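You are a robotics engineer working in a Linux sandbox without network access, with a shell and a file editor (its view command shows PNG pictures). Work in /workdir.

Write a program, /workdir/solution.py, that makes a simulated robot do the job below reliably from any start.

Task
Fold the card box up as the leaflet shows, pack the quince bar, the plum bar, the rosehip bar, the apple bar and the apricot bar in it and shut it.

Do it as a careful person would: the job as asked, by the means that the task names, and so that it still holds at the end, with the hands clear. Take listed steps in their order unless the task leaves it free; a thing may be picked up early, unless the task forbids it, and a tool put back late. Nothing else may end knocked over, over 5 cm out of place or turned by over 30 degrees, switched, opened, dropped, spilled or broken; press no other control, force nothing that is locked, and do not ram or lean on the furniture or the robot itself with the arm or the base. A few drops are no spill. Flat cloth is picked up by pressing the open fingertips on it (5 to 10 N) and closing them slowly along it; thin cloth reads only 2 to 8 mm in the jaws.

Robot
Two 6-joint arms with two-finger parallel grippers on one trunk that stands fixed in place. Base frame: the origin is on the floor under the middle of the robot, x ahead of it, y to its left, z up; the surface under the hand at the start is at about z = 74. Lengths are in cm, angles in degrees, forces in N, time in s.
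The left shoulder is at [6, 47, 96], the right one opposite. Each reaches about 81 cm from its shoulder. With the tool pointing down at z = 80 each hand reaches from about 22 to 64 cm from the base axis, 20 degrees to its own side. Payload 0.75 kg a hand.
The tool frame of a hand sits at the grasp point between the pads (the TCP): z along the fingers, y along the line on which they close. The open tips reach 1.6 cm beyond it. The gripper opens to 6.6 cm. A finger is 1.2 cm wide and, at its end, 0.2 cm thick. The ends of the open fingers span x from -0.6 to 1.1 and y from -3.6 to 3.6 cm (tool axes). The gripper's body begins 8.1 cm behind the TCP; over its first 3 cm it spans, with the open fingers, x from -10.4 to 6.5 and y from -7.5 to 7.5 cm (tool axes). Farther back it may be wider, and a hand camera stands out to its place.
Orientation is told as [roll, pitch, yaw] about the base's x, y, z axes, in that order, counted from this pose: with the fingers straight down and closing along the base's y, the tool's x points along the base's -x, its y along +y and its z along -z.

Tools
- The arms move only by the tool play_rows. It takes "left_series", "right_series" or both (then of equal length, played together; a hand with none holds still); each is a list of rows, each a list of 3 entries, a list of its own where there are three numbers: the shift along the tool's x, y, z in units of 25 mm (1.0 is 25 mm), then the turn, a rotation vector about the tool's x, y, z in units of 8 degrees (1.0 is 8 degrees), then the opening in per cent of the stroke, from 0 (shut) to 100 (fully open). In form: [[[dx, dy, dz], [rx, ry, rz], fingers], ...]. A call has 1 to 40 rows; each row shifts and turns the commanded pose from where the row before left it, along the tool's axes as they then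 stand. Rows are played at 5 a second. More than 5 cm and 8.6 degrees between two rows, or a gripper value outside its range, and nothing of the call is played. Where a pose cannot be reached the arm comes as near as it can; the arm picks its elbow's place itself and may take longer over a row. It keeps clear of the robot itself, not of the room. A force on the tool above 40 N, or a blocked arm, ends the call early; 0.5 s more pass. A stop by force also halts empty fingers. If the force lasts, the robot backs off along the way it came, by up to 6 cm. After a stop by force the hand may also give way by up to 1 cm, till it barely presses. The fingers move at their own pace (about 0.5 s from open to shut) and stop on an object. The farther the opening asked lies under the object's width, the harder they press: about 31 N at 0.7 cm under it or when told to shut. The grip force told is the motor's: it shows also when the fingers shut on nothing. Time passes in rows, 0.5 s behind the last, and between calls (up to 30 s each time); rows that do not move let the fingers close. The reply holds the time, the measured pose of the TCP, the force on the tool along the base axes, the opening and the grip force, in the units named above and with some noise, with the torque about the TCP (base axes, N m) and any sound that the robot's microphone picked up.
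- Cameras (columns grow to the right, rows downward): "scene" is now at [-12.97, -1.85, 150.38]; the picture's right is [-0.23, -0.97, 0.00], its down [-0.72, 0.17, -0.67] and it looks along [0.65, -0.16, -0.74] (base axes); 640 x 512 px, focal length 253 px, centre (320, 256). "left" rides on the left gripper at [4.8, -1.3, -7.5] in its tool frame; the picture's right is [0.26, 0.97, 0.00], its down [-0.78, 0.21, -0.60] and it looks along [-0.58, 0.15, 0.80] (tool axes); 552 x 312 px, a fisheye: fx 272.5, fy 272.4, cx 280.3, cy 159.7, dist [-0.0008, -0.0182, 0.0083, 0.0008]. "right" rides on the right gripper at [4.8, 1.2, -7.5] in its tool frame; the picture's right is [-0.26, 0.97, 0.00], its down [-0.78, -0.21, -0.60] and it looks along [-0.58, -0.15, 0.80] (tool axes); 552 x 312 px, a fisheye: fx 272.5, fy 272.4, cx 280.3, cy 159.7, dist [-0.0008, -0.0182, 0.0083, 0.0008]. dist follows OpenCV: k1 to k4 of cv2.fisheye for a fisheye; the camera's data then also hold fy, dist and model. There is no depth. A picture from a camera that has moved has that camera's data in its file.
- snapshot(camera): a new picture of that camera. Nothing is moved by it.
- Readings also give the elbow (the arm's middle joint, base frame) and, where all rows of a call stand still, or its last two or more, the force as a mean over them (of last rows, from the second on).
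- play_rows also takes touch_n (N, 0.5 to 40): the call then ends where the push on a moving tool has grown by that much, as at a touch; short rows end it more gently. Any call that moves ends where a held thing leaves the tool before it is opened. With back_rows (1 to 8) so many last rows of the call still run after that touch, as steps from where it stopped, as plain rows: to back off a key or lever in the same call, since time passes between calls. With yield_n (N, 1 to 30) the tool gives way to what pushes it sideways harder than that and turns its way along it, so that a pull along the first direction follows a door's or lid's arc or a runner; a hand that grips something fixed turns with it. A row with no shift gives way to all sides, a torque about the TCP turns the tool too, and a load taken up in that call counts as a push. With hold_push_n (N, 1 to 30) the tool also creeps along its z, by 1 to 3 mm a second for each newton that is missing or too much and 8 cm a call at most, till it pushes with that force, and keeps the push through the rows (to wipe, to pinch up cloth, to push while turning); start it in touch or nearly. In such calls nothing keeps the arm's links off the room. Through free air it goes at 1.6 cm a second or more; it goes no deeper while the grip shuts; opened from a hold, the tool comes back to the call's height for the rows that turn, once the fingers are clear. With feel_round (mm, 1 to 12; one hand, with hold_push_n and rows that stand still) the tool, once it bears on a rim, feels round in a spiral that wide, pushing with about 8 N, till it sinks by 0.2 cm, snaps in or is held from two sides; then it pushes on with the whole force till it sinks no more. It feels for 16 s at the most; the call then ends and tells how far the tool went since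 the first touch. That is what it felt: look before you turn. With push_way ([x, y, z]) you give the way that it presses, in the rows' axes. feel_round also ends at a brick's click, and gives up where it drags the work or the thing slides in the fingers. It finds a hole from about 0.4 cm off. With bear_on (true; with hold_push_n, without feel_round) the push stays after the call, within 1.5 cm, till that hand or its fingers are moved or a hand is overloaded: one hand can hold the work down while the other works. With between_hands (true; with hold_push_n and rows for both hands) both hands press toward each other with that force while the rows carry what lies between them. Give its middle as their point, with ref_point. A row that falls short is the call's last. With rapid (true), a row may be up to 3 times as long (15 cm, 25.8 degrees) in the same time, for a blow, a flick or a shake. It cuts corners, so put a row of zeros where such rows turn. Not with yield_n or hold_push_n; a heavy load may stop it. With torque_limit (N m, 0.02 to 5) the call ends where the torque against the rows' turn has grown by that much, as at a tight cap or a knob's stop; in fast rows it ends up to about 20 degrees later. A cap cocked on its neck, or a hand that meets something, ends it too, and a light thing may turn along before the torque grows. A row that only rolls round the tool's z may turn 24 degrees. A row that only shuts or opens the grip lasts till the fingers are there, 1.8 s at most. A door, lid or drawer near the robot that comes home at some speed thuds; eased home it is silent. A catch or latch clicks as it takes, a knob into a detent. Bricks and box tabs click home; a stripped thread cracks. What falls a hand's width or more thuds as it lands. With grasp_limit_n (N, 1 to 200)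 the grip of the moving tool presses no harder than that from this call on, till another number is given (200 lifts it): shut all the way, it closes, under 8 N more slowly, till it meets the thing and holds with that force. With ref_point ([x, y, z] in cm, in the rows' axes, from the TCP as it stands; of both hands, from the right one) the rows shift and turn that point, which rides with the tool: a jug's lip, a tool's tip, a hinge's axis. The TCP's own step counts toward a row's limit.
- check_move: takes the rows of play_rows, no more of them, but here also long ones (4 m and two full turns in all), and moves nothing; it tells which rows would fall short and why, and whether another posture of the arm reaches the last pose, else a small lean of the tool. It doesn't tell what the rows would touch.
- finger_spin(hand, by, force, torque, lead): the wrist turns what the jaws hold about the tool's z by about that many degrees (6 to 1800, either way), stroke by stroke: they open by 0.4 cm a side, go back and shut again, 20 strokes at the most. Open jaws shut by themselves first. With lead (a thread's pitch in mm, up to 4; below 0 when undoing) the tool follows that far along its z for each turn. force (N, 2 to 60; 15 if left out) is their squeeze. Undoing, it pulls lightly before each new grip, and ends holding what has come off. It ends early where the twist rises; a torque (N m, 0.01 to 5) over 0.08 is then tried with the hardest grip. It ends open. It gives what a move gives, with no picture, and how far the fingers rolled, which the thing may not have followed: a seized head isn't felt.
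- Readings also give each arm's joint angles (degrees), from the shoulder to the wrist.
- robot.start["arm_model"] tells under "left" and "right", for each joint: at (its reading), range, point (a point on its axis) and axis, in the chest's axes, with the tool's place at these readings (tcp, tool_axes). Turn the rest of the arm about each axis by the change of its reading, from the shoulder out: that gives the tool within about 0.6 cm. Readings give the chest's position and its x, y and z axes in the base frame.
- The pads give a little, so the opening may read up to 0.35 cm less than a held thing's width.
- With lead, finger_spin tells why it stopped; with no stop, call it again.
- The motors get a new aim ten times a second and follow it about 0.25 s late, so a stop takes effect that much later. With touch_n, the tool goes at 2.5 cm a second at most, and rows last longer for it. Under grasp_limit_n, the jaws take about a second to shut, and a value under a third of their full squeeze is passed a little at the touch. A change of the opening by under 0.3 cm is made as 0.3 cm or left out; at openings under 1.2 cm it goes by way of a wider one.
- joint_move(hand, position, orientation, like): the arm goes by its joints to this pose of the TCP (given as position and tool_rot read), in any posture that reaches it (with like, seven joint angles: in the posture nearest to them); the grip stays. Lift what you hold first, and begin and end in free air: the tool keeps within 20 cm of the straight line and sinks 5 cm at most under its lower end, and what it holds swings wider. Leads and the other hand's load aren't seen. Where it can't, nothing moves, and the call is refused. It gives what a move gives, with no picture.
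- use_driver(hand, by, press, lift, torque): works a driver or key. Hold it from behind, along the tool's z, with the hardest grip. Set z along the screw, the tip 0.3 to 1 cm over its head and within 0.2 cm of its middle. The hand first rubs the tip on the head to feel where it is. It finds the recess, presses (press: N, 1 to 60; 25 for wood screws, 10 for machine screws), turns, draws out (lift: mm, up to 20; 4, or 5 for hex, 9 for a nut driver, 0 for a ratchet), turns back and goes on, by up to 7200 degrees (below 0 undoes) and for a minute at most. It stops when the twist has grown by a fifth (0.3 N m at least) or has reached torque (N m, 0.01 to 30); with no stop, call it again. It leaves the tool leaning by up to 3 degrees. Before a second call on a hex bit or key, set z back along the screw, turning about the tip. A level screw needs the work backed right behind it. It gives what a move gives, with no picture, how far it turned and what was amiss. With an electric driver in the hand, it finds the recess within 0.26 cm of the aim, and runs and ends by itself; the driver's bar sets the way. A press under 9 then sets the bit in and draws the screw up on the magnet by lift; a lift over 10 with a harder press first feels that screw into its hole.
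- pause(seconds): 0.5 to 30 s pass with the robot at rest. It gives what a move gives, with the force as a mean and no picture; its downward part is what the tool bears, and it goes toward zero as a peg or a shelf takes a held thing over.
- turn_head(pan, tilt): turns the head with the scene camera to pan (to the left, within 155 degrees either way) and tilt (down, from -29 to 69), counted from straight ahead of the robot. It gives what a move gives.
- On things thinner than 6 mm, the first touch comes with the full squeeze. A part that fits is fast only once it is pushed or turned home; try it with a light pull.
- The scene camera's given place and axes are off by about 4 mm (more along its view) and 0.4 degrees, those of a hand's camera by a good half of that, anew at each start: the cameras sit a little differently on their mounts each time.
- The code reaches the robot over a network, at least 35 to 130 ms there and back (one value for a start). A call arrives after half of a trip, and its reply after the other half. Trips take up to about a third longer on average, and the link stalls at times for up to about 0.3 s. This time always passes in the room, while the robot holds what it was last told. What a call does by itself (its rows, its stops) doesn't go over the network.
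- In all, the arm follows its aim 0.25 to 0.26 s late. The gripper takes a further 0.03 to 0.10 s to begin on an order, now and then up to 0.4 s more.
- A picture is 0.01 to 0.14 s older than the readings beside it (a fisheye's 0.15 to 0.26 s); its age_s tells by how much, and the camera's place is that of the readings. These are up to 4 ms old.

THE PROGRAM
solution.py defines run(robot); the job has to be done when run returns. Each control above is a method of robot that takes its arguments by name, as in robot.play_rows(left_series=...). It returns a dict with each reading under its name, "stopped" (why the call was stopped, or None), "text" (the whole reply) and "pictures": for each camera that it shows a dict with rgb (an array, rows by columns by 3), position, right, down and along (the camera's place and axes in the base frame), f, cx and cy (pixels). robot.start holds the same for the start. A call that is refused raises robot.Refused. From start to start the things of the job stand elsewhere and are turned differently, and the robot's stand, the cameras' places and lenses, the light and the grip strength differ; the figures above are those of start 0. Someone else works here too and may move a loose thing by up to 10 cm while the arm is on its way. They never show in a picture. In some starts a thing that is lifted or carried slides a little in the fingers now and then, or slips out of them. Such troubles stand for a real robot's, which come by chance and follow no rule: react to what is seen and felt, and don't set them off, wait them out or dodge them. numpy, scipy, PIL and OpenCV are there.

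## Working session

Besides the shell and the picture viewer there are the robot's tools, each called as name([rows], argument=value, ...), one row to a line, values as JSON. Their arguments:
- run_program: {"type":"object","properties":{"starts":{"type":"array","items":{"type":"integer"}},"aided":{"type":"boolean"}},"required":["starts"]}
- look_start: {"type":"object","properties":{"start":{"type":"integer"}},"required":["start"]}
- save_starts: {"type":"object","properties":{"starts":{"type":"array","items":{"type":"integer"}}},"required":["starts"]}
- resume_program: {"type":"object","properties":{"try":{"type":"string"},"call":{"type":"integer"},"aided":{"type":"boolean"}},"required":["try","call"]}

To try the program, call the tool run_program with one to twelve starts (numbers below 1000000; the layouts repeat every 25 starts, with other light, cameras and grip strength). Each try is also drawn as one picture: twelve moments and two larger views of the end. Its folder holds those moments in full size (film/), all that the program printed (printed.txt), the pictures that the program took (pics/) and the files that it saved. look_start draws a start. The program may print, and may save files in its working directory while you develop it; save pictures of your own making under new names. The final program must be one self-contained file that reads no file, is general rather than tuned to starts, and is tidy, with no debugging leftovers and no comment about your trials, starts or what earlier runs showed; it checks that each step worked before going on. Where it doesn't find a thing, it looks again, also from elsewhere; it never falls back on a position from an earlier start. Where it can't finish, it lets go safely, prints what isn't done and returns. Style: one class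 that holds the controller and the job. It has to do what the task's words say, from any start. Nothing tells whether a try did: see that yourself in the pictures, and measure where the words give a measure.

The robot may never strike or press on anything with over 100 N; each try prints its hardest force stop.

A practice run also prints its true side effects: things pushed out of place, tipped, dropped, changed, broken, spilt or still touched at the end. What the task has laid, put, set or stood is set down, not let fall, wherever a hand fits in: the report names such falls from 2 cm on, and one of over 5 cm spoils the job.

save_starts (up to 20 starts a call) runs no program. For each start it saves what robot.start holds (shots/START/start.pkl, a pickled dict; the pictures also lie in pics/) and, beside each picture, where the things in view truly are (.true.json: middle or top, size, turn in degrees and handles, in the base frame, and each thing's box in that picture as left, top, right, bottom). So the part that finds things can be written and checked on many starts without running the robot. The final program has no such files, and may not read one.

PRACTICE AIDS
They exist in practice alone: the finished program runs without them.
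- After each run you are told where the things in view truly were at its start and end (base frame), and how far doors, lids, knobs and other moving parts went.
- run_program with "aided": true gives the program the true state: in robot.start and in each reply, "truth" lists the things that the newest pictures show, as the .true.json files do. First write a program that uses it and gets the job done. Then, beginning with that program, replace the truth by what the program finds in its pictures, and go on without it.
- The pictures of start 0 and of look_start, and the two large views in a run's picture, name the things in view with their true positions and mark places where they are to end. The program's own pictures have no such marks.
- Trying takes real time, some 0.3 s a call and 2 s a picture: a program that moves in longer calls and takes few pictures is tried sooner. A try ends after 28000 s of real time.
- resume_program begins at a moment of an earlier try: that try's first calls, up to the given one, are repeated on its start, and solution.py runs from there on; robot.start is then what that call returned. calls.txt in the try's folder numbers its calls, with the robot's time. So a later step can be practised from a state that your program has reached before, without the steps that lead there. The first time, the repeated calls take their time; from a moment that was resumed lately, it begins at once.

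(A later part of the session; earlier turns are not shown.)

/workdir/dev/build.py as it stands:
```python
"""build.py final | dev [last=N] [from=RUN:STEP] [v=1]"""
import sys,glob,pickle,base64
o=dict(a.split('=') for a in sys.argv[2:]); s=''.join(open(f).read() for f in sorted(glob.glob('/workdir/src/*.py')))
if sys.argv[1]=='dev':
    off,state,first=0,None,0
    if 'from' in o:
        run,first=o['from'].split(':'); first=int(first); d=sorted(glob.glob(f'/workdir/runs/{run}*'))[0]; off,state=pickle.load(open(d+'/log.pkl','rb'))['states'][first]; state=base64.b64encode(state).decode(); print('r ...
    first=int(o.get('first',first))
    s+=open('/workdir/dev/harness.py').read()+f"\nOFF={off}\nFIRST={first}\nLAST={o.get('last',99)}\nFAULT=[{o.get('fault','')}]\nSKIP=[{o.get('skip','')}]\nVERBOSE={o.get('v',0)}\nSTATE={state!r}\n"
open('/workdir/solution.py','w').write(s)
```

```bash
cd /workdir; cat dev/dry2.py | cut -c1-260 | head -70
```

```text
"""dry2.py START...: ideal robot, ideal sight; warns on reach and clearance"""
import sys,json,io,contextlib,traceback,glob,os
src=''.join(open(f).read() for f in sorted(glob.glob('/workdir/src/*.py'))); open('/tmp/drysol.py','w').write(src)
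exec(open('/workdir/dev/v0.py').read()); exec(compile(src,'/tmp/drysol.py','exec'))
def spheres(p,R,w,a,q):
    S=np.array([(0,y*(w/2+o),z,r) for y in(-1,1) for o,z,r in((.3,.8,.7),(.7,-2,1.4),(1.2,-5,2.3))]+[(0,y,-8.7,2.3) for y in(-6,-3,0,3,6)]+[(-6,0,-11.8,3),(-9.3,0,-11.8,3),(4.5,0,-8.3,2.3),(0,0,-12,3.5),(0,0,-16,3.5),(0,0,-20,3.5)])
    P=p+S[:,:3]@R.T; rot,sh=np.eye(3),np.zeros(3)
    for i in range(2):
        pt=rot@a.points[i]+sh; rot=rot@turn(a.axes[i]*(q[i]-a.q0[i])); sh=pt-rot@a.points[i]
    el=rot@a.points[2]+sh; wr=p-20*R[:,2]
    return np.vstack([P,[wr+(el-wr)*t for t in(.2,.4,.6,.8)]]),np.r_[S[:,3],3,3,3,3]
class Fake:
    class Refused(Exception): pass
    def __init__(s,n):
        s.start=pickle.load(open(f'/workdir/shots/{n}/start.pkl','rb')); s.t={}; s.n=n; s.rows=0; s.calls=0
        for c in ('scene','left','right'): s.t.update({x['name']:x for x in json.load(open(f'/workdir/shots/{n}/pics/000_{c}.true.json'))['things']})
        s.st={k:v for k,v in s.start.items() if k!='pictures'}; s.q={h:np.array(s.st[h+'_joint angles'])[JOINTS] for h in HANDS}
    def play_rows(s,**kw):
        T={}; s.calls+=1; s.rows+=max(len(v) for k,v in kw.items() if 'series' in k)
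        for h in HANDS:
            p=np.array(s.st[h+'_position']);R=Rotation.from_euler('xyz',s.st[h+'_tool_rot'],degrees=True).as_matrix()@TOOL_DOWN; a=s.j.arms[h]
            T[h]=[spheres(*true_pose(a,s.q[h]),s.st[h+'_gripper_width'],a,s.q[h]+a.errors[:6])]
            for r in kw.get(h+'_series',[]):
                p=p+R@np.array(r[0])*2.5; R=R@turn(np.array(r[1])*8); q=inverse(a,p,R,s.q[h])
                if norm(r[0])>1.955 or norm(r[1])>1.06: s.warn('clipped '+h,0)
                if q is not None:
                    if abs(q-s.q[h]).max()>25: s.warn('jump '+h,-abs(q-s.q[h]).max())
                    s.q[h]=q
                s.st[h+'_gripper_width']=max(s.j.held(h),r[2]*.066); T[h].append(spheres(*true_pose(a,s.q[h]),r[2]*.066,a,s.q[h]+a.errors[:6]))
                if stretch(a,p,R)>58: s.warn('far '+h,58-stretch(a,p,R))
                m=np.minimum(s.q[h]-a.limits[:,0],a.limits[:,1]-s.q[h])
                if m.min()<8: s.warn('limit %s %d'%(h,m.argmin()+1),m.min())
                if s.q[h][4]<10: s.warn('q5 '+h,s.q[h][4])
            s.st[h+'_position']=list(p); s.st[h+'_tool_rot']=list(Rotation.from_matrix(R@TOOL_DOWN).as_euler('xyz',degrees=True)); s.st[h+'_joint angles']=list(np.insert(s.q[h],2,0))
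        for i in range(max(map(len,T.values()))):
            (P,r),(Q,t)=[T[h][min(i,len(T[h])-1)] for h in T]; d=(np.linalg.norm(P[:,None]-Q,axis=2)-r[:,None]-t).min()
            if d<1: s.warn('hands',d)
            for h,(P,r) in (('left',(P,r)),('right',(Q,t))):
                d=(np.hypot(np.maximum(P[:,0]-18,0),np.maximum(P[:,2]-83,0))-r).min()
                if d<1.5: s.warn('deck '+h,d)
                d=(P[4:,2]-74-r[4:])[[1,*range(2,len(P)-4)]].min()
                if d<.5: s.warn('table '+h,d)
                d=(np.where(P[:,1]<12,(P[:,2]-74)*cos(42)-(P[:,0]-55)*sin(42),99)-r).min()
                if d<1 and not any(f.name in('pick','set_down','park','draw_near','take_inner_wall') for f in traceback.extract_stack()): s.warn('leaflet '+h,d)
        s.st['text']='click'; return dict(s.st)
    def warn(s,k,d):
        fr=[f for f in traceback.extract_stack() if 'drysol' in f.filename and f.name not in('run','play','move','shift','grip','fly','<module>')]
        k=k+' @'+'/'.join('%s:%d'%(f.name,f.lineno) for f in fr[-2:]); W[k]=min(W.get(k,(99,0)),(round(float(d),1),s.n))
    def pause(s,**k): return dict(s.st)
    def turn_head(s,**k): return dict(s.st)
    def joint_move(s,**k): return dict(s.st)
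class Dry(BoxJob):
    def held(s,h): return s.hold if any(f.name in('pick','set_down') for f in traceback.extract_stack()) else .8 if h=='left' and s.box.angles.get('inner wall',0)>80 else .25
    def calibrate(s):
        s.box=true_box(s.robot.t); s.box.angles={}; s.rest(*HANDS); s.true={k:thing(BAR,(*s.robot.t[k+' bar']['centre'][:2],74),turn(Z*s.robot.t[k+' bar']['yaw'])) for k in WRAPPERS}; s.story=[]
        for h in HANDS if s.robot.n==STARTS[0] else ():
            for *p,a,b,c in VIEWPOINTS[h]: s.fly(**{h:(np.array(p,float),Rotation.from_euler('xyz',(a,b,c),degrees=True).as_matrix()@TOOL_DOWN)})
            s.rest(h)
    def see_box(s,*a):
        l=sys._getframe(1).f_locals
        if sys._getframe(1).f_code.co_name=='draw_near': s.box=thing(BOX,l['goal'].origin,l['goal'].axes); s.story.append('drag%s->%.0f'%(l['spot'][:2],l['outcome'](l['spot'])))
        elif sys._getframe(1).f_code.co_name=='place' and NOISE: d=rng.choice([-1,1],3)*(.8,.8,2.5); s.box=thing(BOX,s.box.origin+d*(1,1,0),s.box.axes@turn(Z*d[2]),s.box.angles); s.handle=swung((s.handle[0]+d*(1,1,0),s.handle[1]),s.box.origin,turn(Z*d[2]))
    def see_tipped(s,e): return e
    def sighted(s,h): return s.box.origin,s.box.axes
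    def see_lid(s): return s.box.angles['back wall']+s.box.angles['lid']
    def look(s,c='scene'): return None
    def see_bars(s): s.bars=[b for b in s.true.values() if b.origin[2]<74.1]
    def pick(s,h,bar,lead,tilt):
        name=[k for k,b in s.true.items() if b is bar][0]; s.name,s.way=name,(lead,tilt); s.hold=5.7 if abs(sin(lead))>.7 else 4.3; s.story.append('%s:%s%d/%d'%(name[:3],h[0],lead,tilt)); return super().pick(h,bar,lead,tilt)
    def set_down(s,h,p,R,*a):
```

```bash
cd /workdir && python3 dev/build.py final && wc solution.py && python3 -c "import ast;ast.parse(open('solution.py').read())" && sed -n 1,330p solution.py
```

```text
 1445  9641 75388 solution.py
"""Fold a flat card box, pack five bars in it and shut it, with two arms.

Lengths are in cm, angles in degrees, forces in N. The box's own axes are u (to its far side wall),
v (to its front wall, which lies to the robot's left) and up.
"""
import re
from contextlib import suppress
from functools import partial
from types import SimpleNamespace

import cv2
import numpy as np
from scipy.ndimage import map_coordinates
from scipy.optimize import least_squares
from scipy.spatial.transform import Rotation

X, Y, Z = np.eye(3)
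TABLE = 74.0


# ---------------------------------------------------------------------- geometry

def sin(a):
    return np.sin(np.radians(a))


def cos(a):
    return np.cos(np.radians(a))


def norm(v):
    return float(np.linalg.norm(v))


def unit(v):
    return np.asarray(v, float) / np.linalg.norm(v, axis=-1, keepdims=True)


def turn(v):
    """Rotation matrix of a rotation vector."""
    a = np.sqrt(v[0] ** 2 + v[1] ** 2 + v[2] ** 2)
    if a < 1e-9:
        return np.eye(3)
    k = np.array([[0, -v[2], v[1]], [v[2], 0, -v[0]], [-v[1], v[0], 0]]) / a
    return np.eye(3) + sin(a) * k + (1 - cos(a)) * k @ k


def turn_of(m):
    return np.degrees(Rotation.from_matrix(m).as_rotvec())


def heading(axes):
    return np.degrees(np.arctan2(axes[1, 0] - axes[0, 1], axes[0, 0] + axes[1, 1]))


def grid(*ranges):
    return np.stack(np.meshgrid(*ranges), -1).reshape(-1, len(ranges)).astype(float)


def tool_axes(z, y):
    """Tool frame with the fingers along z, closing as nearly along y as they can."""
    z = unit(z)
    y = unit(np.asarray(y, float) - z * np.dot(y, z))
    return np.column_stack([np.cross(y, z), y, z])


# ---------------------------------------------------------------------- the arms

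HANDS = ("left", "right")
JOINTS = [0, 1, 3, 4, 5, 6]
TOOL_DOWN = np.diag([-1.0, 1.0, -1.0])
JOINT_DRAG = np.array([0.23, 0.72, 0.6, 0.16, 0.2, 0.33])     # how far friction holds a joint back
JOINT_STIFFNESS = np.array([0.9, 4.6, 4.0, 0.22, 0.65, 0.2])  # N m per degree
STROKE = 6.6
WRIST = 20.0
# usual size of an arm's errors: joint offsets, the camera's shift and turn, the shoulder's shift and turn
ARM_ERRORS = np.r_[1.5, 1.5, 1.5, 4, 3, 4, [0.2] * 3, [0.25] * 3, [0.8] * 3, [0.5] * 3]
SCENE_ERRORS = np.r_[[0.5] * 3, [0.4] * 3]


def forward(arm, q):
    """Tool position, axes and Jacobian (per degree) of an ideal arm."""
    rot, shift, points, axes = np.eye(3), np.zeros(3), [], []
    for point, axis, angle in zip(arm.points, arm.axes, q - arm.q0):
        points.append(rot @ point + shift)
        axes.append(rot @ axis)
        rot = rot @ turn(axis * angle)
        shift = points[-1] - rot @ point
    p, axes = rot @ arm.p0 + shift, np.array(axes)
    return p, rot @ arm.R0, np.vstack([np.radians(np.cross(axes, p - np.array(points))).T, axes.T])


def sag(arm, q):
    """How far the joints give under the arm's own weight."""
    rise = forward(arm, q)[2][2]
    return np.array([0, 0.22 - 1.83 * rise[1] + 1.6 * rise[2], 0.58, -1.95 * rise[3], -1.37 * rise[4], 0])


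def inverse(arm, p, R, q):
    """Joint angles near q that give an ideal arm this pose, or None."""
    q = np.array(q, float)
    for _ in range(40):
        p1, R1, jac = forward(arm, q)
        err = np.r_[p - p1, turn_of(R @ R1.T)]
        if np.abs(err).max() < 2e-3:
            return q
        step = np.linalg.solve(jac.T @ jac + 1e-4 * np.eye(6), jac.T @ err)
        q += step * min(1, 25 / np.abs(step).max())
    return None


def true_pose(arm, q, errors=None):
    """Where the tool really is at these joint readings."""
    errors = arm.errors if errors is None else errors
    p, R, _ = forward(arm, q + errors[:6])
    lean = turn(errors[15:18])
    return arm.shoulder + lean @ (p - arm.shoulder) + errors[12:15], lean @ R


def joints_for(arm, p, R, q):
    """Joint readings near q at which the tool really has this pose, or None."""
    lean = turn(arm.errors[15:18])
    q = inverse(arm, arm.shoulder + lean.T @ (p - arm.errors[12:15] - arm.shoulder), lean.T @ R, q + arm.errors[:6])
    if q is None:
        return None
    q = (q - arm.errors[:6] + 180) % 360 - 180
    return q if np.all(q > arm.limits[:, 0] + 1) and np.all(q < arm.limits[:, 1] - 1) else None


def posture(arm, p, R):
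    """Joint readings for a pose, elbow up and wrist bent down, or None."""
    wrist, now = p - WRIST * R[:, 2] - arm.shoulder, arm.p0 - WRIST * arm.R0[:, 2] - arm.shoulder
    swing = np.degrees(np.arctan2(wrist[1], wrist[0]) - np.arctan2(now[1], now[0]))
    q = np.array([arm.q0[0] + swing * arm.axes[0][2], 10, 90, 0, 70, 0.0])
    R1 = forward(arm, q)[1]
    R1 = turn(turn_of(Rotation.align_vectors([R[:, 2]], [R1[:, 2]])[0].as_matrix())) @ R1
    q[5] = turn_of(R1.T @ R)[2] * np.sign(arm.axes[5] @ arm.R0[:, 2])
    return joints_for(arm, p, R, q)


def stretch(arm, p, R):
    """Distance from the shoulder to the wrist at a tool pose."""
    return norm(p - WRIST * R[:, 2] - arm.shoulder)


def camera_pose(arm, q, errors):
    """Where the hand's camera really is at these joint readings, and its axes."""
    p, R = true_pose(arm, q, errors)
    return p + R @ (arm.mount[0] + errors[6:9]), R @ turn(errors[9:12]) @ arm.mount[1]


def fingertip(side=0, width=0.0):
    """End of a finger's pad in the tool frame; side is +1 or -1 along the tool's y."""
    return np.array([0.25, side * width / 2, 1.6])


# ---------------------------------------------------------------------- the things

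def mirrored(half):
    return half + flipped(half)


def flipped(points):
    return [(-u, v) for u, v in points[::-1]]


def slab(parent, crease, out, outline, thick=0.3, label=np.zeros((0, 3))):
    """A convex plate, hinged to its parent; all is given on the flat blank. label: points on a white label's edges."""
    corners = np.c_[outline, np.zeros(len(outline))]
    points, tangents = [], []
    for a, b in zip(corners, np.roll(corners, -1, 0)):
        if norm(b - a) > 0.9:
            for t in np.linspace(0.3, norm(b - a) - 0.3, int(norm(b - a) / 0.45)):
                points += [a + unit(b - a) * t + Z * z for z in (0, thick)]
                tangents += [unit(b - a)] * 2
    faces = np.vstack([np.cross(unit(np.roll(corners, -1, 0) - corners), Z), -Z, Z])
    return SimpleNamespace(
        parent=parent, crease=np.array([*crease, 0.15]), axis=np.cross([*out, 0], Z), faces=faces,
        bounds=np.r_[np.sum(faces[:-2] * corners, 1), 0, thick], middle=corners.mean(0) + Z * thick / 2,
        points=np.reshape(points, (-1, 3)), tangents=np.reshape(tangents, (-1, 3)), label=label)


SIDE = [(9.15, -9.33), (13.25, -9.33), (13.25, 9.33), (9.15, 9.33)]
FRONT_EAR = [(9.45, 9.33), (13.07, 9.33), (13.07, 12.45), (12.08, 14.48), (9.45, 14.48)]
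BACK_EAR = [(9.45, -14.02), (12.07, -14.02), (13.06, -12.0), (13.06, -9.33), (9.45, -9.33)]
WING = [(8.7, -31.5), (11.92, -30.2), (11.93, -18.0), (11.5, -16.9), (10.8, -15.65), (9.7, -14.55), (8.7, -14.1)]
TAB = [(3.25, 18.25), (6.8, 18.25), (6.65, 18.53), (3.4, 18.53)]
BOX = {
    "floor": slab(None, (0, 0), (0, 0), mirrored([(9.15, -9.66), (9.15, 9.67)])),
    "far side": slab("floor", (9.15, 0), (1, 0), SIDE),
    "near side": slab("floor", (-9.15, 0), (-1, 0), flipped(SIDE)),
    "far front ear": slab("far side", (0, 9.33), (0, 1), FRONT_EAR),
    "near front ear": slab("near side", (0, 9.33), (0, 1), flipped(FRONT_EAR)),
    "far back ear": slab("far side", (0, -9.33), (0, -1), BACK_EAR),
    "near back ear": slab("near side", (0, -9.33), (0, -1), flipped(BACK_EAR)),
    "front wall": slab("floor", (0, 9.67), (0, 1), mirrored([(9.3, 9.67), (9.3, 13.77)])),
    "wall top": slab("front wall", (0, 13.77), (0, 1), mirrored([(8.85, 13.77), (8.85, 14.45)])),
    "inner wall": slab("wall top", (0, 14.45), (0, 1), mirrored([(8.85, 14.45), (8.63, 18.25)])),
    "far tab": slab("inner wall", (0, 0), (0, 0), TAB),
    "near tab": slab("inner wall", (0, 0), (0, 0), flipped(TAB)),
    "back wall": slab("floor", (0, -9.66), (0, -1), mirrored([(9.15, -13.74), (9.15, -9.66)])),
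    "lid": slab("back wall", (0, -13.74), (0, -1), mirrored([(8.7, -32.1), (8.7, -13.74)])),
    "flap": slab("lid", (0, -32.1), (0, -1), mirrored([(6.98, -35.45), (8.15, -32.1)])),
    "far wing": slab("lid", (8.7, 0), (1, 0), WING),
    "near wing": slab("lid", (-8.7, 0), (-1, 0), flipped(WING)),
}
BAR = {"bar": slab(None, (0, 0), (0, 0), mirrored([(2.2, -2.9), (2.2, 2.9)]), 1.8,
                   grid(np.linspace(-1.6, 1.6, 11), (-1.2, 1.2), 1.8))}


def thing(shape, origin, axes, angles=()):
    return SimpleNamespace(shape=shape, origin=np.array(origin, float), axes=axes, angles=dict(angles))


def frames(it):
    """For each plate, the turn and shift that take points of the flat shape to where they now are."""
    placed = {}
    for name, plate in it.shape.items():
        R, t = placed.get(plate.parent, (it.axes, it.origin))
        fold = turn(plate.axis * it.angles.get(name, 0))
        placed[name] = R @ fold, t + R @ (plate.crease - fold @ plate.crease)
    return placed


def changed(it, change, creases=()):
    """The thing shifted and turned in its own axes by change[:6], and bent at these creases by the rest."""
    angles = {**it.angles, **{name: it.angles.get(name, 0) + by for name, by in zip(creases, change[6:])}}
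    return thing(it.shape, it.origin + it.axes @ change[:3], it.axes @ turn(change[3:6]), angles)


def covers(it, eye, points):
    """Whether the lines of sight from the eye through these points meet the thing."""
    hit = np.zeros(len(points), bool)
    for name, (R, t) in frames(it).items():
        plate = it.shape[name]
        rate = (points - eye) @ R @ plate.faces.T + 1e-12
        at = (plate.bounds - plate.faces @ R.T @ (eye - t)) / rate
        hit |= np.where(rate < 0, at, 0).max(1) < np.where(rate > 0, at, np.inf).min(1)
    return hit


# ---------------------------------------------------------------------- pictures

def camera_axes(picture):
    return Rotation.from_matrix(np.column_stack([picture["right"], picture["down"], picture["along"]])).as_matrix()


def make_view(picture, position, axes):
    """A picture, balanced on the pale table, as maps of how pale and how coloured each pixel is."""
    rgb = cv2.GaussianBlur(picture["rgb"].astype(np.float32), (0, 0), 0.6) + 8
    view = SimpleNamespace(position=position, axes=axes, dist=picture.get("dist"),
                           focal=np.array([picture["f"], picture.get("fy", picture["f"])]),
                           centre=np.array([picture["cx"], picture["cy"]]))
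    ground = np.stack(np.meshgrid(np.arange(24, 60), np.arange(-55, 30), TABLE), -1).reshape(-1, 3)
    colours = np.stack([sample(rgb[..., k], project(view, ground)) for k in range(3)], 1)
    colours = colours[np.isfinite(colours[:, 0])]
    colours = colours if len(colours) > 50 else rgb.reshape(-1, 3)
    table = colours[colours[:, 2] >= 0.75 * np.percentile(colours[:, 2], 90)]
    dim = table[table.max(1) <= max(255, np.percentile(table.max(1), 5))]
    white = np.median(dim / dim[:, 2:], 0) * np.median(table[:, 2])
    weight = (rgb / np.minimum(white, 255)).min(2, keepdims=True) ** 12
    glare = cv2.GaussianBlur(np.dstack([rgb * weight, weight])[::4, ::4], (0, 0), 4)
    glare = cv2.resize(glare, rgb.shape[1::-1])
    view.rgb = rgb * (glare[..., 3:] + 0.1) / (glare[..., :3] + 0.1 * white)
    view.pale = view.rgb.min(2)
    view.tint = np.log((view.rgb.max(2) + 0.1) / (view.pale + 0.1))
    return view


def project(view, points):
    q = (points - view.position) @ view.axes
    if view.dist is None:
        return view.centre + view.focal * q[..., :2] / np.maximum(q[..., 2:], 1e-3)
    r = np.maximum(np.hypot(q[..., :1], q[..., 1:2]), 1e-9)
    angle = np.minimum(np.arctan2(r, q[..., 2:]), 1.4)
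    return view.centre + view.focal * q[..., :2] / r * angle * np.polyval([*view.dist[::-1], 1], angle ** 2)


def sample(image, pixels):
    return map_coordinates(image, [pixels[..., 1] - 0.5, pixels[..., 0] - 0.5], order=1, cval=np.nan)


def silhouette(it, eye):
    """Points on the outlines of a thing and its label, seen from the eye: plate, place on it, place, way outward."""
    names, local, points, outs, printed = [], [], [], [], []
    for name, (R, t) in frames(it).items():
        plate = it.shape[name]
        world = plate.points @ R.T + t
        out = unit(np.cross(world - eye, plate.tangents @ R.T))
        outs.append(out * np.sign(np.sum(out * ((plate.points - plate.middle) @ R.T), 1))[:, None])
        outs.append(-unit(plate.label * Y) @ R.T)
        names += [name] * len(world) + [name] * len(plate.label)
        local += [plate.points, plate.label]
        points += [world, plate.label @ R.T + t]
        printed += [False] * len(world) + [True] * len(plate.label)
    parts = [np.array(names), np.vstack(local), np.vstack(points), np.vstack(outs), np.array(printed)]
    for beyond in (0.02, 0.35, 0.8):
        free = parts[4] | ~covers(it, eye, parts[2] + beyond * parts[3])
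        parts = [part[free] for part in parts]
    return parts[:4]


def contrast(view, inside, outside):
    """How much the pixels at these places look like a coloured thing beside the pale table, from -1 to 1."""
    a, b = project(view, inside), project(view, outside)
    step = np.clip((sample(view.tint, a) - sample(view.tint, b)) / 0.25, -1, 1)
    return np.nan_to_num(np.where(step > 0, step * (sample(view.pale, b) > sample(view.pale, a)), step))


def best_move(view, it, pivot, moves, margin):
    """The thing, moved by whichever (shift, turn about the pivot) best lays its outline on the picture's."""
    _, _, points, outs = silhouette(it, view.position)
    keep = slice(None, None, max(1, len(points) // 120))
    turns = Rotation.from_rotvec(moves[:, 3:], degrees=True).as_matrix()
    inside, outside = [(points[keep] + side * margin * outs[keep] - pivot) @ turns.transpose(0, 2, 1)
                       + pivot + moves[:, None, :3] for side in (-1, 1)]
    best = contrast(view, inside, outside).sum(1).argmax()
    origin, axes = swung((it.origin, it.axes), pivot, turns[best])
    return thing(it.shape, origin + moves[best, :3], axes, it.angles)


def find_edges(view, points, outs, reach):
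    """Pixels of outline points, their normals, and how far along these an edge against the table lies (or nan)."""
    pixels = project(view, points)
    normals = unit(project(view, points + 0.02 * outs) - pixels + 1e-9)
    steps = np.arange(-reach - 3, reach + 3.1, 0.5)
    line = pixels[:, None] + steps[:, None] * normals[:, None]
    along = normals[:, None, ::-1] * (1, -1)
    pale, tint = [sum(sample(image, line + k * along) for k in (-1, 0, 1)) / 3 for image in (view.pale, view.tint)]
    slope = np.nan_to_num(pale[:, 6:-4] - pale[:, 4:-6])
```

run_program(starts=[300,303,305,307,309,311])

```text
start 300: the program ran to its end; ended at 958 s after 472 calls; force stops 0; side effects: none; picture: runs/081_start300/film.png
truly, at the start (base frame, cm): card box middle [47.4, -21.2, 74.1], turned 168.0 degrees; quince bar middle [35.8, 7.6, 74.9], turned 151.0 degrees; card box inside top [47.4, -21.4, 74.3], turned 168.0 degrees; plum bar middle [47.7, 9.8, 74.9], turned -104.0 degrees; rosehip bar middle [33.4, 19.8, 74.9], turned -144.0 degrees; apple bar middle [51.9, 27.9, 74.9], turned -105.0 degrees; apricot bar middle [38.4, 29.1, 74.9], turned 132.0 degrees; card box right side middle [36.4, -18.9, 74.1], turned to 0.0 degrees (shut 90.0, open 0.0); card box right front ear middle [38.9, -7.3, 74.1], turned to 0.0 degrees (shut 90.0, open 0.0); card box right back ear middle [34.1, -30.4, 74.1], turned to 0.0 degrees (shut 90.0, open 0.0); card box front wall middle [49.8, -9.7, 74.1], turned to -0.0 degrees (shut 90.0, open 0.0); card box wall top middle [50.3, -7.4, 74.1], turned to 0.0 degrees (shut 90.0, open 0.0); card box back wall middle [45.0, -32.7, 74.1], turned to -0.0 degrees (shut 90.0, open 0.0); card box inner wall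 middle [50.7, -5.1, 74.1], turned to 0.0 degrees (shut 90.0, open 0.0); card box left side middle [58.4, -23.5, 74.1], turned to 0.0 degrees (shut 90.0, open 0.0); card box left front ear middle [60.8, -11.9, 74.1], turned to 0.0 degrees (shut 90.0, open 0.0)
truly, at the end (base frame, cm): card box inside top [36.7, -6.8, 74.3], turned 175.0 degrees; apricot bar middle [41.7, -2.5, 75.2], turned -5.0 degrees; card box back wall middle [35.8, -16.3, 76.2], turned to 90.4 degrees (shut 90.0, open 0.0); card box lid middle [36.6, -7.1, 77.9], turned to 91.9 degrees (shut 90.0, open 0.0); card box wall top middle [37.5, 2.6, 78.3], turned to 80.1 degrees (shut 90.0, open 0.0); card box right lid wing middle [27.9, -6.1, 76.3], turned to 87.3 degrees (shut 90.0, open 0.0); card box inner wall middle [37.5, 2.3, 76.4], turned to 98.7 degrees (shut 90.0, open 0.0); card box left lid wing middle [45.4, -7.7, 76.3], turned to 87.3 degrees (shut 90.0, open 0.0); card box right side middle [27.5, -5.8, 76.2], turned to 89.3 degrees (shut 90.0, open 0.0); card box left side middle [45.8, -7.5, 76.2], turned to 89.2 degrees (shut 90.0, open 0.0)
truly, parts that move: card box right side turns from 90 (shut) to 0 (open) degrees: 0 at the start, 0 to 148.2 on the way, 89.3 at the end; card box right front ear turns from 90 (shut) to 0 (open) degrees: 0 at the start, -28.2 to 152.5 on the way, 89.5 at the end; card box right back ear turns from 90 (shut) to 0 (open) degrees: 0 at the start, -28.8 to 151.9 on the way, 89.7 at the end; card box front wall turns from 90 (shut) to 0 (open) degrees: -0 at the start, -12.7 to 91 on the way, 89.4 at the end; card box wall top turns from 90 (shut) to 0 (open) degrees: 0 at the start, 0 to 97.6 on the way, 80.1 at the end; card box back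 wall turns from 90 (shut) to 0 (open) degrees: -0 at the start, -1 to 90.6 on the way, 90.4 at the end; card box inner wall turns from 90 (shut) to 0 (open) degrees: 0 at the start, 0 to 108.7 on the way, 98.7 at the end; card box left side turns from 90 (shut) to 0 (open) degrees: 0 at the start, 0 to 143.1 on the way, 89.2 at the end
The box is folded, packed and shut.

start 303: the program ran to its end; ended at 953 s after 461 calls; force stops 0; side effects: none; picture: runs/081_start303/film.png
truly, at the start (base frame, cm): card box middle [38.6, -16.3, 74.1], turned 156.0 degrees; quince bar middle [48.7, 10.2, 74.9], turned -139.0 degrees; card box inside top [38.5, -16.5, 74.3], turned 156.0 degrees; plum bar middle [31.7, 12.1, 74.9], turned 125.0 degrees; rosehip bar middle [54.4, 28.7, 74.9], turned 165.0 degrees; apple bar middle [32.5, 21.2, 74.9], turned 179.0 degrees; apricot bar middle [53.0, 19.3, 74.9], turned -33.0 degrees; card box right side middle [28.3, -11.8, 74.1], turned to 0.0 degrees (shut 90.0, open 0.0); card box right front ear middle [33.2, -0.9, 74.1], turned to 0.0 degrees (shut 90.0, open 0.0); card box front wall middle [43.3, -5.6, 74.1], turned to -0.0 degrees (shut 90.0, open 0.0); card box right back ear middle [23.7, -22.5, 74.1], turned to 0.0 degrees (shut 90.0, open 0.0); card box wall top middle [44.3, -3.4, 74.1], turned to 0.0 degrees (shut 90.0, open 0.0); card box inner wall middle [45.3, -1.3, 74.1], turned to 0.0 degrees (shut 90.0, open 0.0); card box back wall middle [33.9, -27.0, 74.1], turned to -0.0 degrees (shut 90.0, open 0.0); card box left side middle [48.9, -20.8, 74.1], turned to 0.0 degrees (shut 90.0, open 0.0); card box left front ear middle [53.7, -9.9, 74.1], turned to 0.0 degrees (shut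 90.0, open 0.0)
truly, at the end (base frame, cm): card box inside top [35.9, -8.2, 74.3], turned 178.0 degrees; rosehip bar middle [40.7, -3.4, 75.2], turned -3.0 degrees; card box back wall middle [35.6, -17.7, 76.2], turned to 90.4 degrees (shut 90.0, open 0.0); card box lid middle [35.9, -8.5, 77.9], turned to 91.8 degrees (shut 90.0, open 0.0); card box right lid wing middle [27.2, -8.0, 76.3], turned to 87.3 degrees (shut 90.0, open 0.0); card box right side middle [26.8, -7.7, 76.2], turned to 89.2 degrees (shut 90.0, open 0.0); card box wall top middle [36.3, 1.3, 78.3], turned to 80.1 degrees (shut 90.0, open 0.0); card box left side middle [45.1, -8.3, 76.2], turned to 89.2 degrees (shut 90.0, open 0.0); card box front wall middle [36.3, 1.7, 76.2], turned to 89.4 degrees (shut 90.0, open 0.0); card box inner wall middle [36.3, 1.0, 76.4], turned to 98.7 degrees (shut 90.0, open 0.0)
truly, parts that move: card box right side turns from 90 (shut) to 0 (open) degrees: 0 at the start, 0 to 147.1 on the way, 89.2 at the end; card box right front ear turns from 90 (shut) to 0 (open) degrees: 0 at the start, -26.4 to 152.1 on the way, 89.5 at the end; card box front wall turns from 90 (shut) to 0 (open) degrees: -0 at the start, -14.8 to 90.9 on the way, 89.4 at the end; card box right back ear turns from 90 (shut) to 0 (open) degrees: 0 at the start, -26.8 to 153.2 on the way, 89.8 at the end; card box wall top turns from 90 (shut) to 0 (open) degrees: 0 at the start, 0 to 96.3 on the way, 80.1 at the end; card box inner wall turns from 90 (shut) to 0 (open) degrees: 0 at the start, 0 to 108.5 on the way, 98.7 at the end; card box back wall turns from 90 (shut) to 0 (open) degrees: -0 at the start, -1.6 to 90.6 on the way, 90.4 at the end; card box left side turns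 from 90 (shut) to 0 (open) degrees: 0 at the start, 0 to 143.2 on the way, 89.2 at the end
The box is folded, packed and shut.

start 305: the program ran to its end; ended at 974 s after 499 calls; force stops 0; side effects: none; picture: runs/081_start305/film.png
truly, at the start (base frame, cm): card box middle [39.1, -24.3, 74.1], turned 176.0 degrees; quince bar middle [43.0, 21.5, 74.9], turned -117.0 degrees; card box inside top [39.1, -24.5, 74.3], turned 176.0 degrees; plum bar middle [30.8, 13.5, 74.9], turned -130.0 degrees; rosehip bar middle [59.9, 16.2, 74.9], turned 42.0 degrees; apple bar middle [36.8, 4.3, 74.9], turned -169.0 degrees; apricot bar middle [54.4, -1.0, 74.9], turned -164.0 degrees; card box right front ear middle [28.9, -11.6, 74.1], turned to 0.0 degrees (shut 90.0, open 0.0); card box right side middle [28.0, -23.5, 74.1], turned to 0.0 degrees (shut 90.0, open 0.0); card box front wall middle [40.0, -12.6, 74.1], turned to -0.0 degrees (shut 90.0, open 0.0); card box wall top middle [40.2, -10.2, 74.1], turned to 0.0 degrees (shut 90.0, open 0.0); card box inner wall middle [40.4, -7.9, 74.1], turned to 0.0 degrees (shut 90.0, open 0.0); card box right back ear middle [27.1, -35.1, 74.1], turned to 0.0 degrees (shut 90.0, open 0.0); card box left front ear middle [51.2, -13.3, 74.1], turned to 0.0 degrees (shut 90.0, open 0.0); card box back wall middle [38.3, -36.0, 74.1], turned to -0.0 degrees (shut 90.0, open 0.0); card box left side middle [50.3, -25.1, 74.1], turned to 0.0 degrees (shut 90.0, open 0.0)
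truly, at the end (base frame, cm): card box inside top [35.9, -7.2, 74.3], turned 174.0 degrees; apple bar middle [40.8, -3.8, 75.2], turned -5.0 degrees; card box back wall middle [35.0, -16.7, 76.2], turned to 90.5 degrees (shut 90.0, open 0.0); card box lid middle [35.9, -7.5, 77.9], turned to 91.8 degrees (shut 90.0, open 0.0); card box wall top middle [36.8, 2.3, 78.3], turned to 80.9 degrees (shut 90.0, open 0.0); card box right lid wing middle [27.1, -6.5, 76.3], turned to 87.3 degrees (shut 90.0, open 0.0); card box left lid wing middle [44.6, -8.2, 76.3], turned to 87.3 degrees (shut 90.0, open 0.0); card box right side middle [26.8, -6.2, 76.2], turned to 89.3 degrees (shut 90.0, open 0.0); card box inner wall middle [36.8, 1.9, 76.3], turned to 98.0 degrees (shut 90.0, open 0.0); card box left side middle [45.0, -8.0, 76.2], turned to 89.3 degrees (shut 90.0, open 0.0)
truly, parts that move: card box right front ear turns from 90 (shut) to 0 (open) degrees: 0 at the start, -27.8 to 151.5 on the way, 89.5 at the end; card box right side turns from 90 (shut) to 0 (open) degrees: 0 at the start, 0 to 147.8 on the way, 89.3 at the end; card box front wall turns from 90 (shut) to 0 (open) degrees: -0 at the start, -16.5 to 90.8 on the way, 89.3 at the end; card box wall top turns from 90 (shut) to 0 (open) degrees: 0 at the start, 0 to 97.9 on the way, 80.9 at the end; card box inner wall turns from 90 (shut) to 0 (open) degrees: 0 at the start, 0 to 106.9 on the way, 98 at the end; card box right back ear turns from 90 (shut) to 0 (open) degrees: 0 at the start, -27.8 to 152.6 on the way, 89.9 at the end; card box left front ear turns from 90 (shut) to 0 (open) degrees: 0 at the start, -22.8 to 150.3 on the way, 89.5 at the end; card box back wall turns from 90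 (shut) to 0 (open) degrees: -0 at the start, -1 to 90.6 on the way, 90.5 at the end
The box is folded, packed and shut.

start 307: the program ran to its end; ended at 981 s after 482 calls; force stops 0; side effects: none; picture: runs/081_start307/film.png
truly, at the start (base frame, cm): card box middle [48.0, -18.2, 74.1], turned 177.0 degrees; quince bar middle [55.9, 10.0, 74.9], turned -148.0 degrees; card box inside top [48.0, -18.4, 74.3], turned 177.0 degrees; plum bar middle [29.5, 11.7, 74.9], turned -55.0 degrees; rosehip bar middle [47.0, 6.0, 74.9], turned 63.0 degrees; apple bar middle [40.8, 20.0, 74.9], turned 21.0 degrees; apricot bar middle [30.3, 2.8, 74.9], turned 6.0 degrees; card box right front ear middle [37.5, -5.7, 74.1], turned to 0.0 degrees (shut 90.0, open 0.0); card box right side middle [36.8, -17.6, 74.1], turned to 0.0 degrees (shut 90.0, open 0.0); card box front wall middle [48.7, -6.5, 74.1], turned to -0.0 degrees (shut 90.0, open 0.0); card box right back ear middle [36.2, -29.2, 74.1], turned to 0.0 degrees (shut 90.0, open 0.0); card box wall top middle [48.8, -4.1, 74.1], turned to 0.0 degrees (shut 90.0, open 0.0); card box inner wall middle [48.9, -1.7, 74.1], turned to 0.0 degrees (shut 90.0, open 0.0); card box back wall middle [47.4, -29.9, 74.1], turned to -0.0 degrees (shut 90.0, open 0.0); card box left front ear middle [59.9, -6.9, 74.1], turned to 0.0 degrees (shut 90.0, open 0.0)
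truly, at the end (base frame, cm): card box inside top [36.0, -7.7, 74.3], turned 173.0 degrees; rosehip bar middle [41.0, -4.1, 75.2], turned 174.0 degrees; card box back wall middle [34.8, -17.1, 76.2], turned to 90.1 degrees (shut 90.0, open 0.0); card box lid middle [35.9, -8.0, 78.0], turned to 91.7 degrees (shut 90.0, open 0.0); card box wall top middle [37.1, 1.7, 78.3], turned to 80.1 degrees (shut 90.0, open 0.0); card box left lid wing middle [44.7, -8.8, 76.4], turned to 87.3 degrees (shut 90.0, open 0.0); card box right lid wing middle [27.2, -6.8, 76.4], turned to 87.3 degrees (shut 90.0, open 0.0); iron ring weight middle [32.0, 73.2, 75.3], turned -90.0 degrees; card box left side middle [45.1, -8.6, 76.2], turned to 89.2 degrees (shut 90.0, open 0.0); card box right side middle [26.9, -6.5, 76.2], turned to 89.2 degrees (shut 90.0, open 0.0); card box inner wall middle [37.0, 1.4, 76.4], turned to 98.8 degrees (shut 90.0, open 0.0)
truly, parts that move: card box right front ear turns from 90 (shut) to 0 (open) degrees: 0 at the start, -26.3 to 152 on the way, 89.5 at the end; card box right side turns from 90 (shut) to 0 (open) degrees: 0 at the start, 0 to 147 on the way, 89.2 at the end; card box front wall turns from 90 (shut) to 0 (open) degrees: -0 at the start, -14.4 to 90.8 on the way, 89.4 at the end; card box right back ear turns from 90 (shut) to 0 (open) degrees: 0 at the start, -26.7 to 152.5 on the way, 89.6 at the end; card box wall top turns from 90 (shut) to 0 (open) degrees: 0 at the start, 0 to 98 on the way, 80.1 at the end; card box inner wall turns from 90 (shut) to 0 (open) degrees: 0 at the start, 0 to 109.6 on the way, 98.8 at the end; card box back wall turns from 90 (shut) to 0 (open) degrees: -0 at the start, -1.9 to 90.6 on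 the way, 90.1 at the end; card box left front ear turns from 90 (shut) to 0 (open) degrees: 0 at the start, -22.3 to 152 on the way, 89.5 at the end
The box is folded, packed and shut.

start 309: the program ran to its end; ended at 1041 s after 528 calls; force stops 0; side effects: none; picture: runs/081_start309/film.png
truly, at the start (base frame, cm): card box middle [46.3, -28.9, 74.1], turned 152.0 degrees; quince bar middle [47.1, -3.1, 74.9], turned -102.0 degrees; card box inside top [46.2, -29.1, 74.3], turned 152.0 degrees; plum bar middle [38.8, -6.6, 74.9], turned -37.0 degrees; rosehip bar middle [64.0, -7.9, 74.9], turned 79.0 degrees; apple bar middle [32.6, 15.4, 74.9], turned 150.0 degrees; apricot bar middle [62.0, 9.0, 74.9], turned 106.0 degrees; card box right front ear middle [42.2, -13.2, 74.1], turned to 0.0 degrees (shut 90.0, open 0.0); card box right side middle [36.5, -23.6, 74.1], turned to 0.0 degrees (shut 90.0, open 0.0); card box inner wall middle [54.2, -14.5, 74.1], turned to 0.0 degrees (shut 90.0, open 0.0); card box wall top middle [53.1, -16.5, 74.1], turned to 0.0 degrees (shut 90.0, open 0.0); card box right back ear middle [30.9, -33.9, 74.1], turned to 0.0 degrees (shut 90.0, open 0.0); card box front wall middle [51.9, -18.6, 74.1], turned to -0.0 degrees (shut 90.0, open 0.0); card box back wall middle [40.7, -39.3, 74.1], turned to -0.0 degrees (shut 90.0, open 0.0); card box left side middle [56.2, -34.3, 74.1], turned to 0.0 degrees (shut 90.0, open 0.0); card box right lid wing middle [26.2, -44.5, 74.1], turned to 0.0 degrees (shut 90.0, open 0.0)
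truly, at the end (base frame, cm): card box middle [36.2, -6.9, 74.1], turned 174.0 degrees; quince bar middle [40.2, -12.3, 75.2], turned 174.0 degrees; card box inside top [36.2, -7.1, 74.3], turned 174.0 degrees; rosehip bar middle [41.2, -3.1, 75.2], turned 174.0 degrees; apple bar middle [36.3, -7.2, 75.2], turned 175.0 degrees; apricot bar middle [30.9, -11.6, 75.2], turned 174.0 degrees; card box back wall middle [35.2, -16.5, 76.2], turned to 90.4 degrees (shut 90.0, open 0.0); card box left back ear middle [42.1, -16.9, 76.2], turned to 89.8 degrees (shut 90.0, open 0.0); iron ring weight middle [37.0, 68.2, 75.3], turned -90.0 degrees; card box lid middle [36.2, -7.4, 77.9], turned to 91.8 degrees (shut 90.0, open 0.0); card box wall top middle [37.2, 2.4, 78.3], turned to 79.7 degrees (shut 90.0, open 0.0); card box right lid wing middle [27.5, -6.3, 76.3], turned to 87.3 degrees (shut 90.0, open 0.0); card box left lid wing middle [44.9, -8.1, 76.3], turned to 87.3 degrees (shut 90.0, open 0.0); card box right side middle [27.1, -6.0, 76.2], turned to 89.2 degrees (shut 90.0, open 0.0); card box left side middle [45.3, -7.9, 76.2], turned to 89.2 degrees (shut 90.0, open 0.0); card box front wall middle [37.2, 2.7, 76.2], turned to 89.4 degrees (shut 90.0, open 0.0)
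truly, parts that move: card box right front ear turns from 90 (shut) to 0 (open) degrees: 0 at the start, -25.2 to 152 on the way, 89.5 at the end; card box right side turns from 90 (shut) to 0 (open) degrees: 0 at the start, 0 to 146.7 on the way, 89.2 at the end; card box inner wall turns from 90 (shut) to 0 (open) degrees: 0 at the start, 0 to 109.1 on the way, 99.1 at the end; card box wall top turns from 90 (shut) to 0 (open) degrees: 0 at the start, 0 to 92.8 on the way, 79.7 at the end; card box right back ear turns from 90 (shut) to 0 (open) degrees: 0 at the start, -25.6 to 152.2 on the way, 89.8 at the end; card box front wall turns from 90 (shut) to 0 (open) degrees: -0 at the start, -15.5 to 90.8 on the way, 89.4 at the end; card box back wall turns from 90 (shut) to 0 (open) degrees: -0 at the start, -2.5 to 90.6 on the way, 90.4 at the end; card box left side turns from 90 (shut) to 0 (open) degrees: 0 at the start, 0 to 143.9 on the way, 89.2 at the end
Trouble with the step 'pack the bars': a bar slipped from the fingers.
The box is folded, packed and shut.

start 311: the program ran to its end; ended at 916 s after 462 calls; force stops 0; side effects: none; picture: runs/081_start311/film.png
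truly, at the start (base frame, cm): card box middle [34.2, -18.6, 74.1], turned 173.0 degrees; quince bar middle [30.4, 14.6, 74.9], turned 98.0 degrees; card box inside top [34.2, -18.7, 74.3], turned 173.0 degrees; plum bar middle [35.5, 22.4, 74.9], turned 141.0 degrees; rosehip bar middle [55.1, 26.9, 74.9], turned -106.0 degrees; apple bar middle [41.6, 12.1, 74.9], turned 165.0 degrees; apricot bar middle [56.0, 16.6, 74.9], turned -79.0 degrees; card box wall top middle [35.9, -4.6, 74.1], turned to 0.0 degrees (shut 90.0, open 0.0); card box inner wall middle [36.2, -2.2, 74.1], turned to 0.0 degrees (shut 90.0, open 0.0); card box front wall middle [35.6, -6.9, 74.1], turned to -0.0 degrees (shut 90.0, open 0.0); card box right front ear middle [24.5, -5.4, 74.1], turned to 0.0 degrees (shut 90.0, open 0.0); card box left front ear middle [46.7, -8.1, 74.1], turned to 0.0 degrees (shut 90.0, open 0.0); card box right side middle [23.1, -17.2, 74.1], turned to 0.0 degrees (shut 90.0, open 0.0); card box left side middle [45.3, -19.9, 74.1], turned to 0.0 degrees (shut 90.0, open 0.0); card box back wall middle [32.8, -30.2, 74.1], turned to -0.0 degrees (shut 90.0, open 0.0); card box right back ear middle [21.7, -28.8, 74.1], turned to 0.0 degrees (shut 90.0, open 0.0)
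truly, at the end (base frame, cm): card box inside top [35.3, -6.3, 74.3], turned 174.0 degrees; apple bar middle [40.4, -2.4, 75.2], turned -7.0 degrees; card box back wall middle [34.3, -15.7, 76.2], turned to 90.4 degrees (shut 90.0, open 0.0); card box lid middle [35.2, -6.6, 77.9], turned to 91.8 degrees (shut 90.0, open 0.0); card box wall top middle [36.3, 3.1, 78.3], turned to 81.0 degrees (shut 90.0, open 0.0); card box inner wall middle [36.3, 2.8, 76.3], turned to 97.8 degrees (shut 90.0, open 0.0); card box right lid wing middle [26.5, -5.5, 76.3], turned to 87.3 degrees (shut 90.0, open 0.0); card box left side middle [44.4, -7.1, 76.2], turned to 89.2 degrees (shut 90.0, open 0.0); card box right side middle [26.2, -5.2, 76.2], turned to 89.2 degrees (shut 90.0, open 0.0)
truly, parts that move: card box wall top turns from 90 (shut) to 0 (open) degrees: 0 at the start, 0 to 97.8 on the way, 81 at the end; card box inner wall turns from 90 (shut) to 0 (open) degrees: 0 at the start, 0 to 109.2 on the way, 97.8 at the end; card box front wall turns from 90 (shut) to 0 (open) degrees: -0 at the start, -15.6 to 90.8 on the way, 89.3 at the end; card box right front ear turns from 90 (shut) to 0 (open) degrees: 0 at the start, -25 to 152.1 on the way, 89.5 at the end; card box left front ear turns from 90 (shut) to 0 (open) degrees: 0 at the start, -18.2 to 152.5 on the way, 89.5 at the end; card box right side turns from 90 (shut) to 0 (open) degrees: 0 at the start, 0 to 146.6 on the way, 89.2 at the end; card box left side turns from 90 (shut) to 0 (open) degrees: 0 at the start, 0 to 143.5 on the way, 89.2 at the end; card box back wall turns from 90 (shut) to 0 (open) degrees: -0 at the start, -1.1 to 90.6 on the way, 90.4 at the end
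The box is folded, packed and shut.
```

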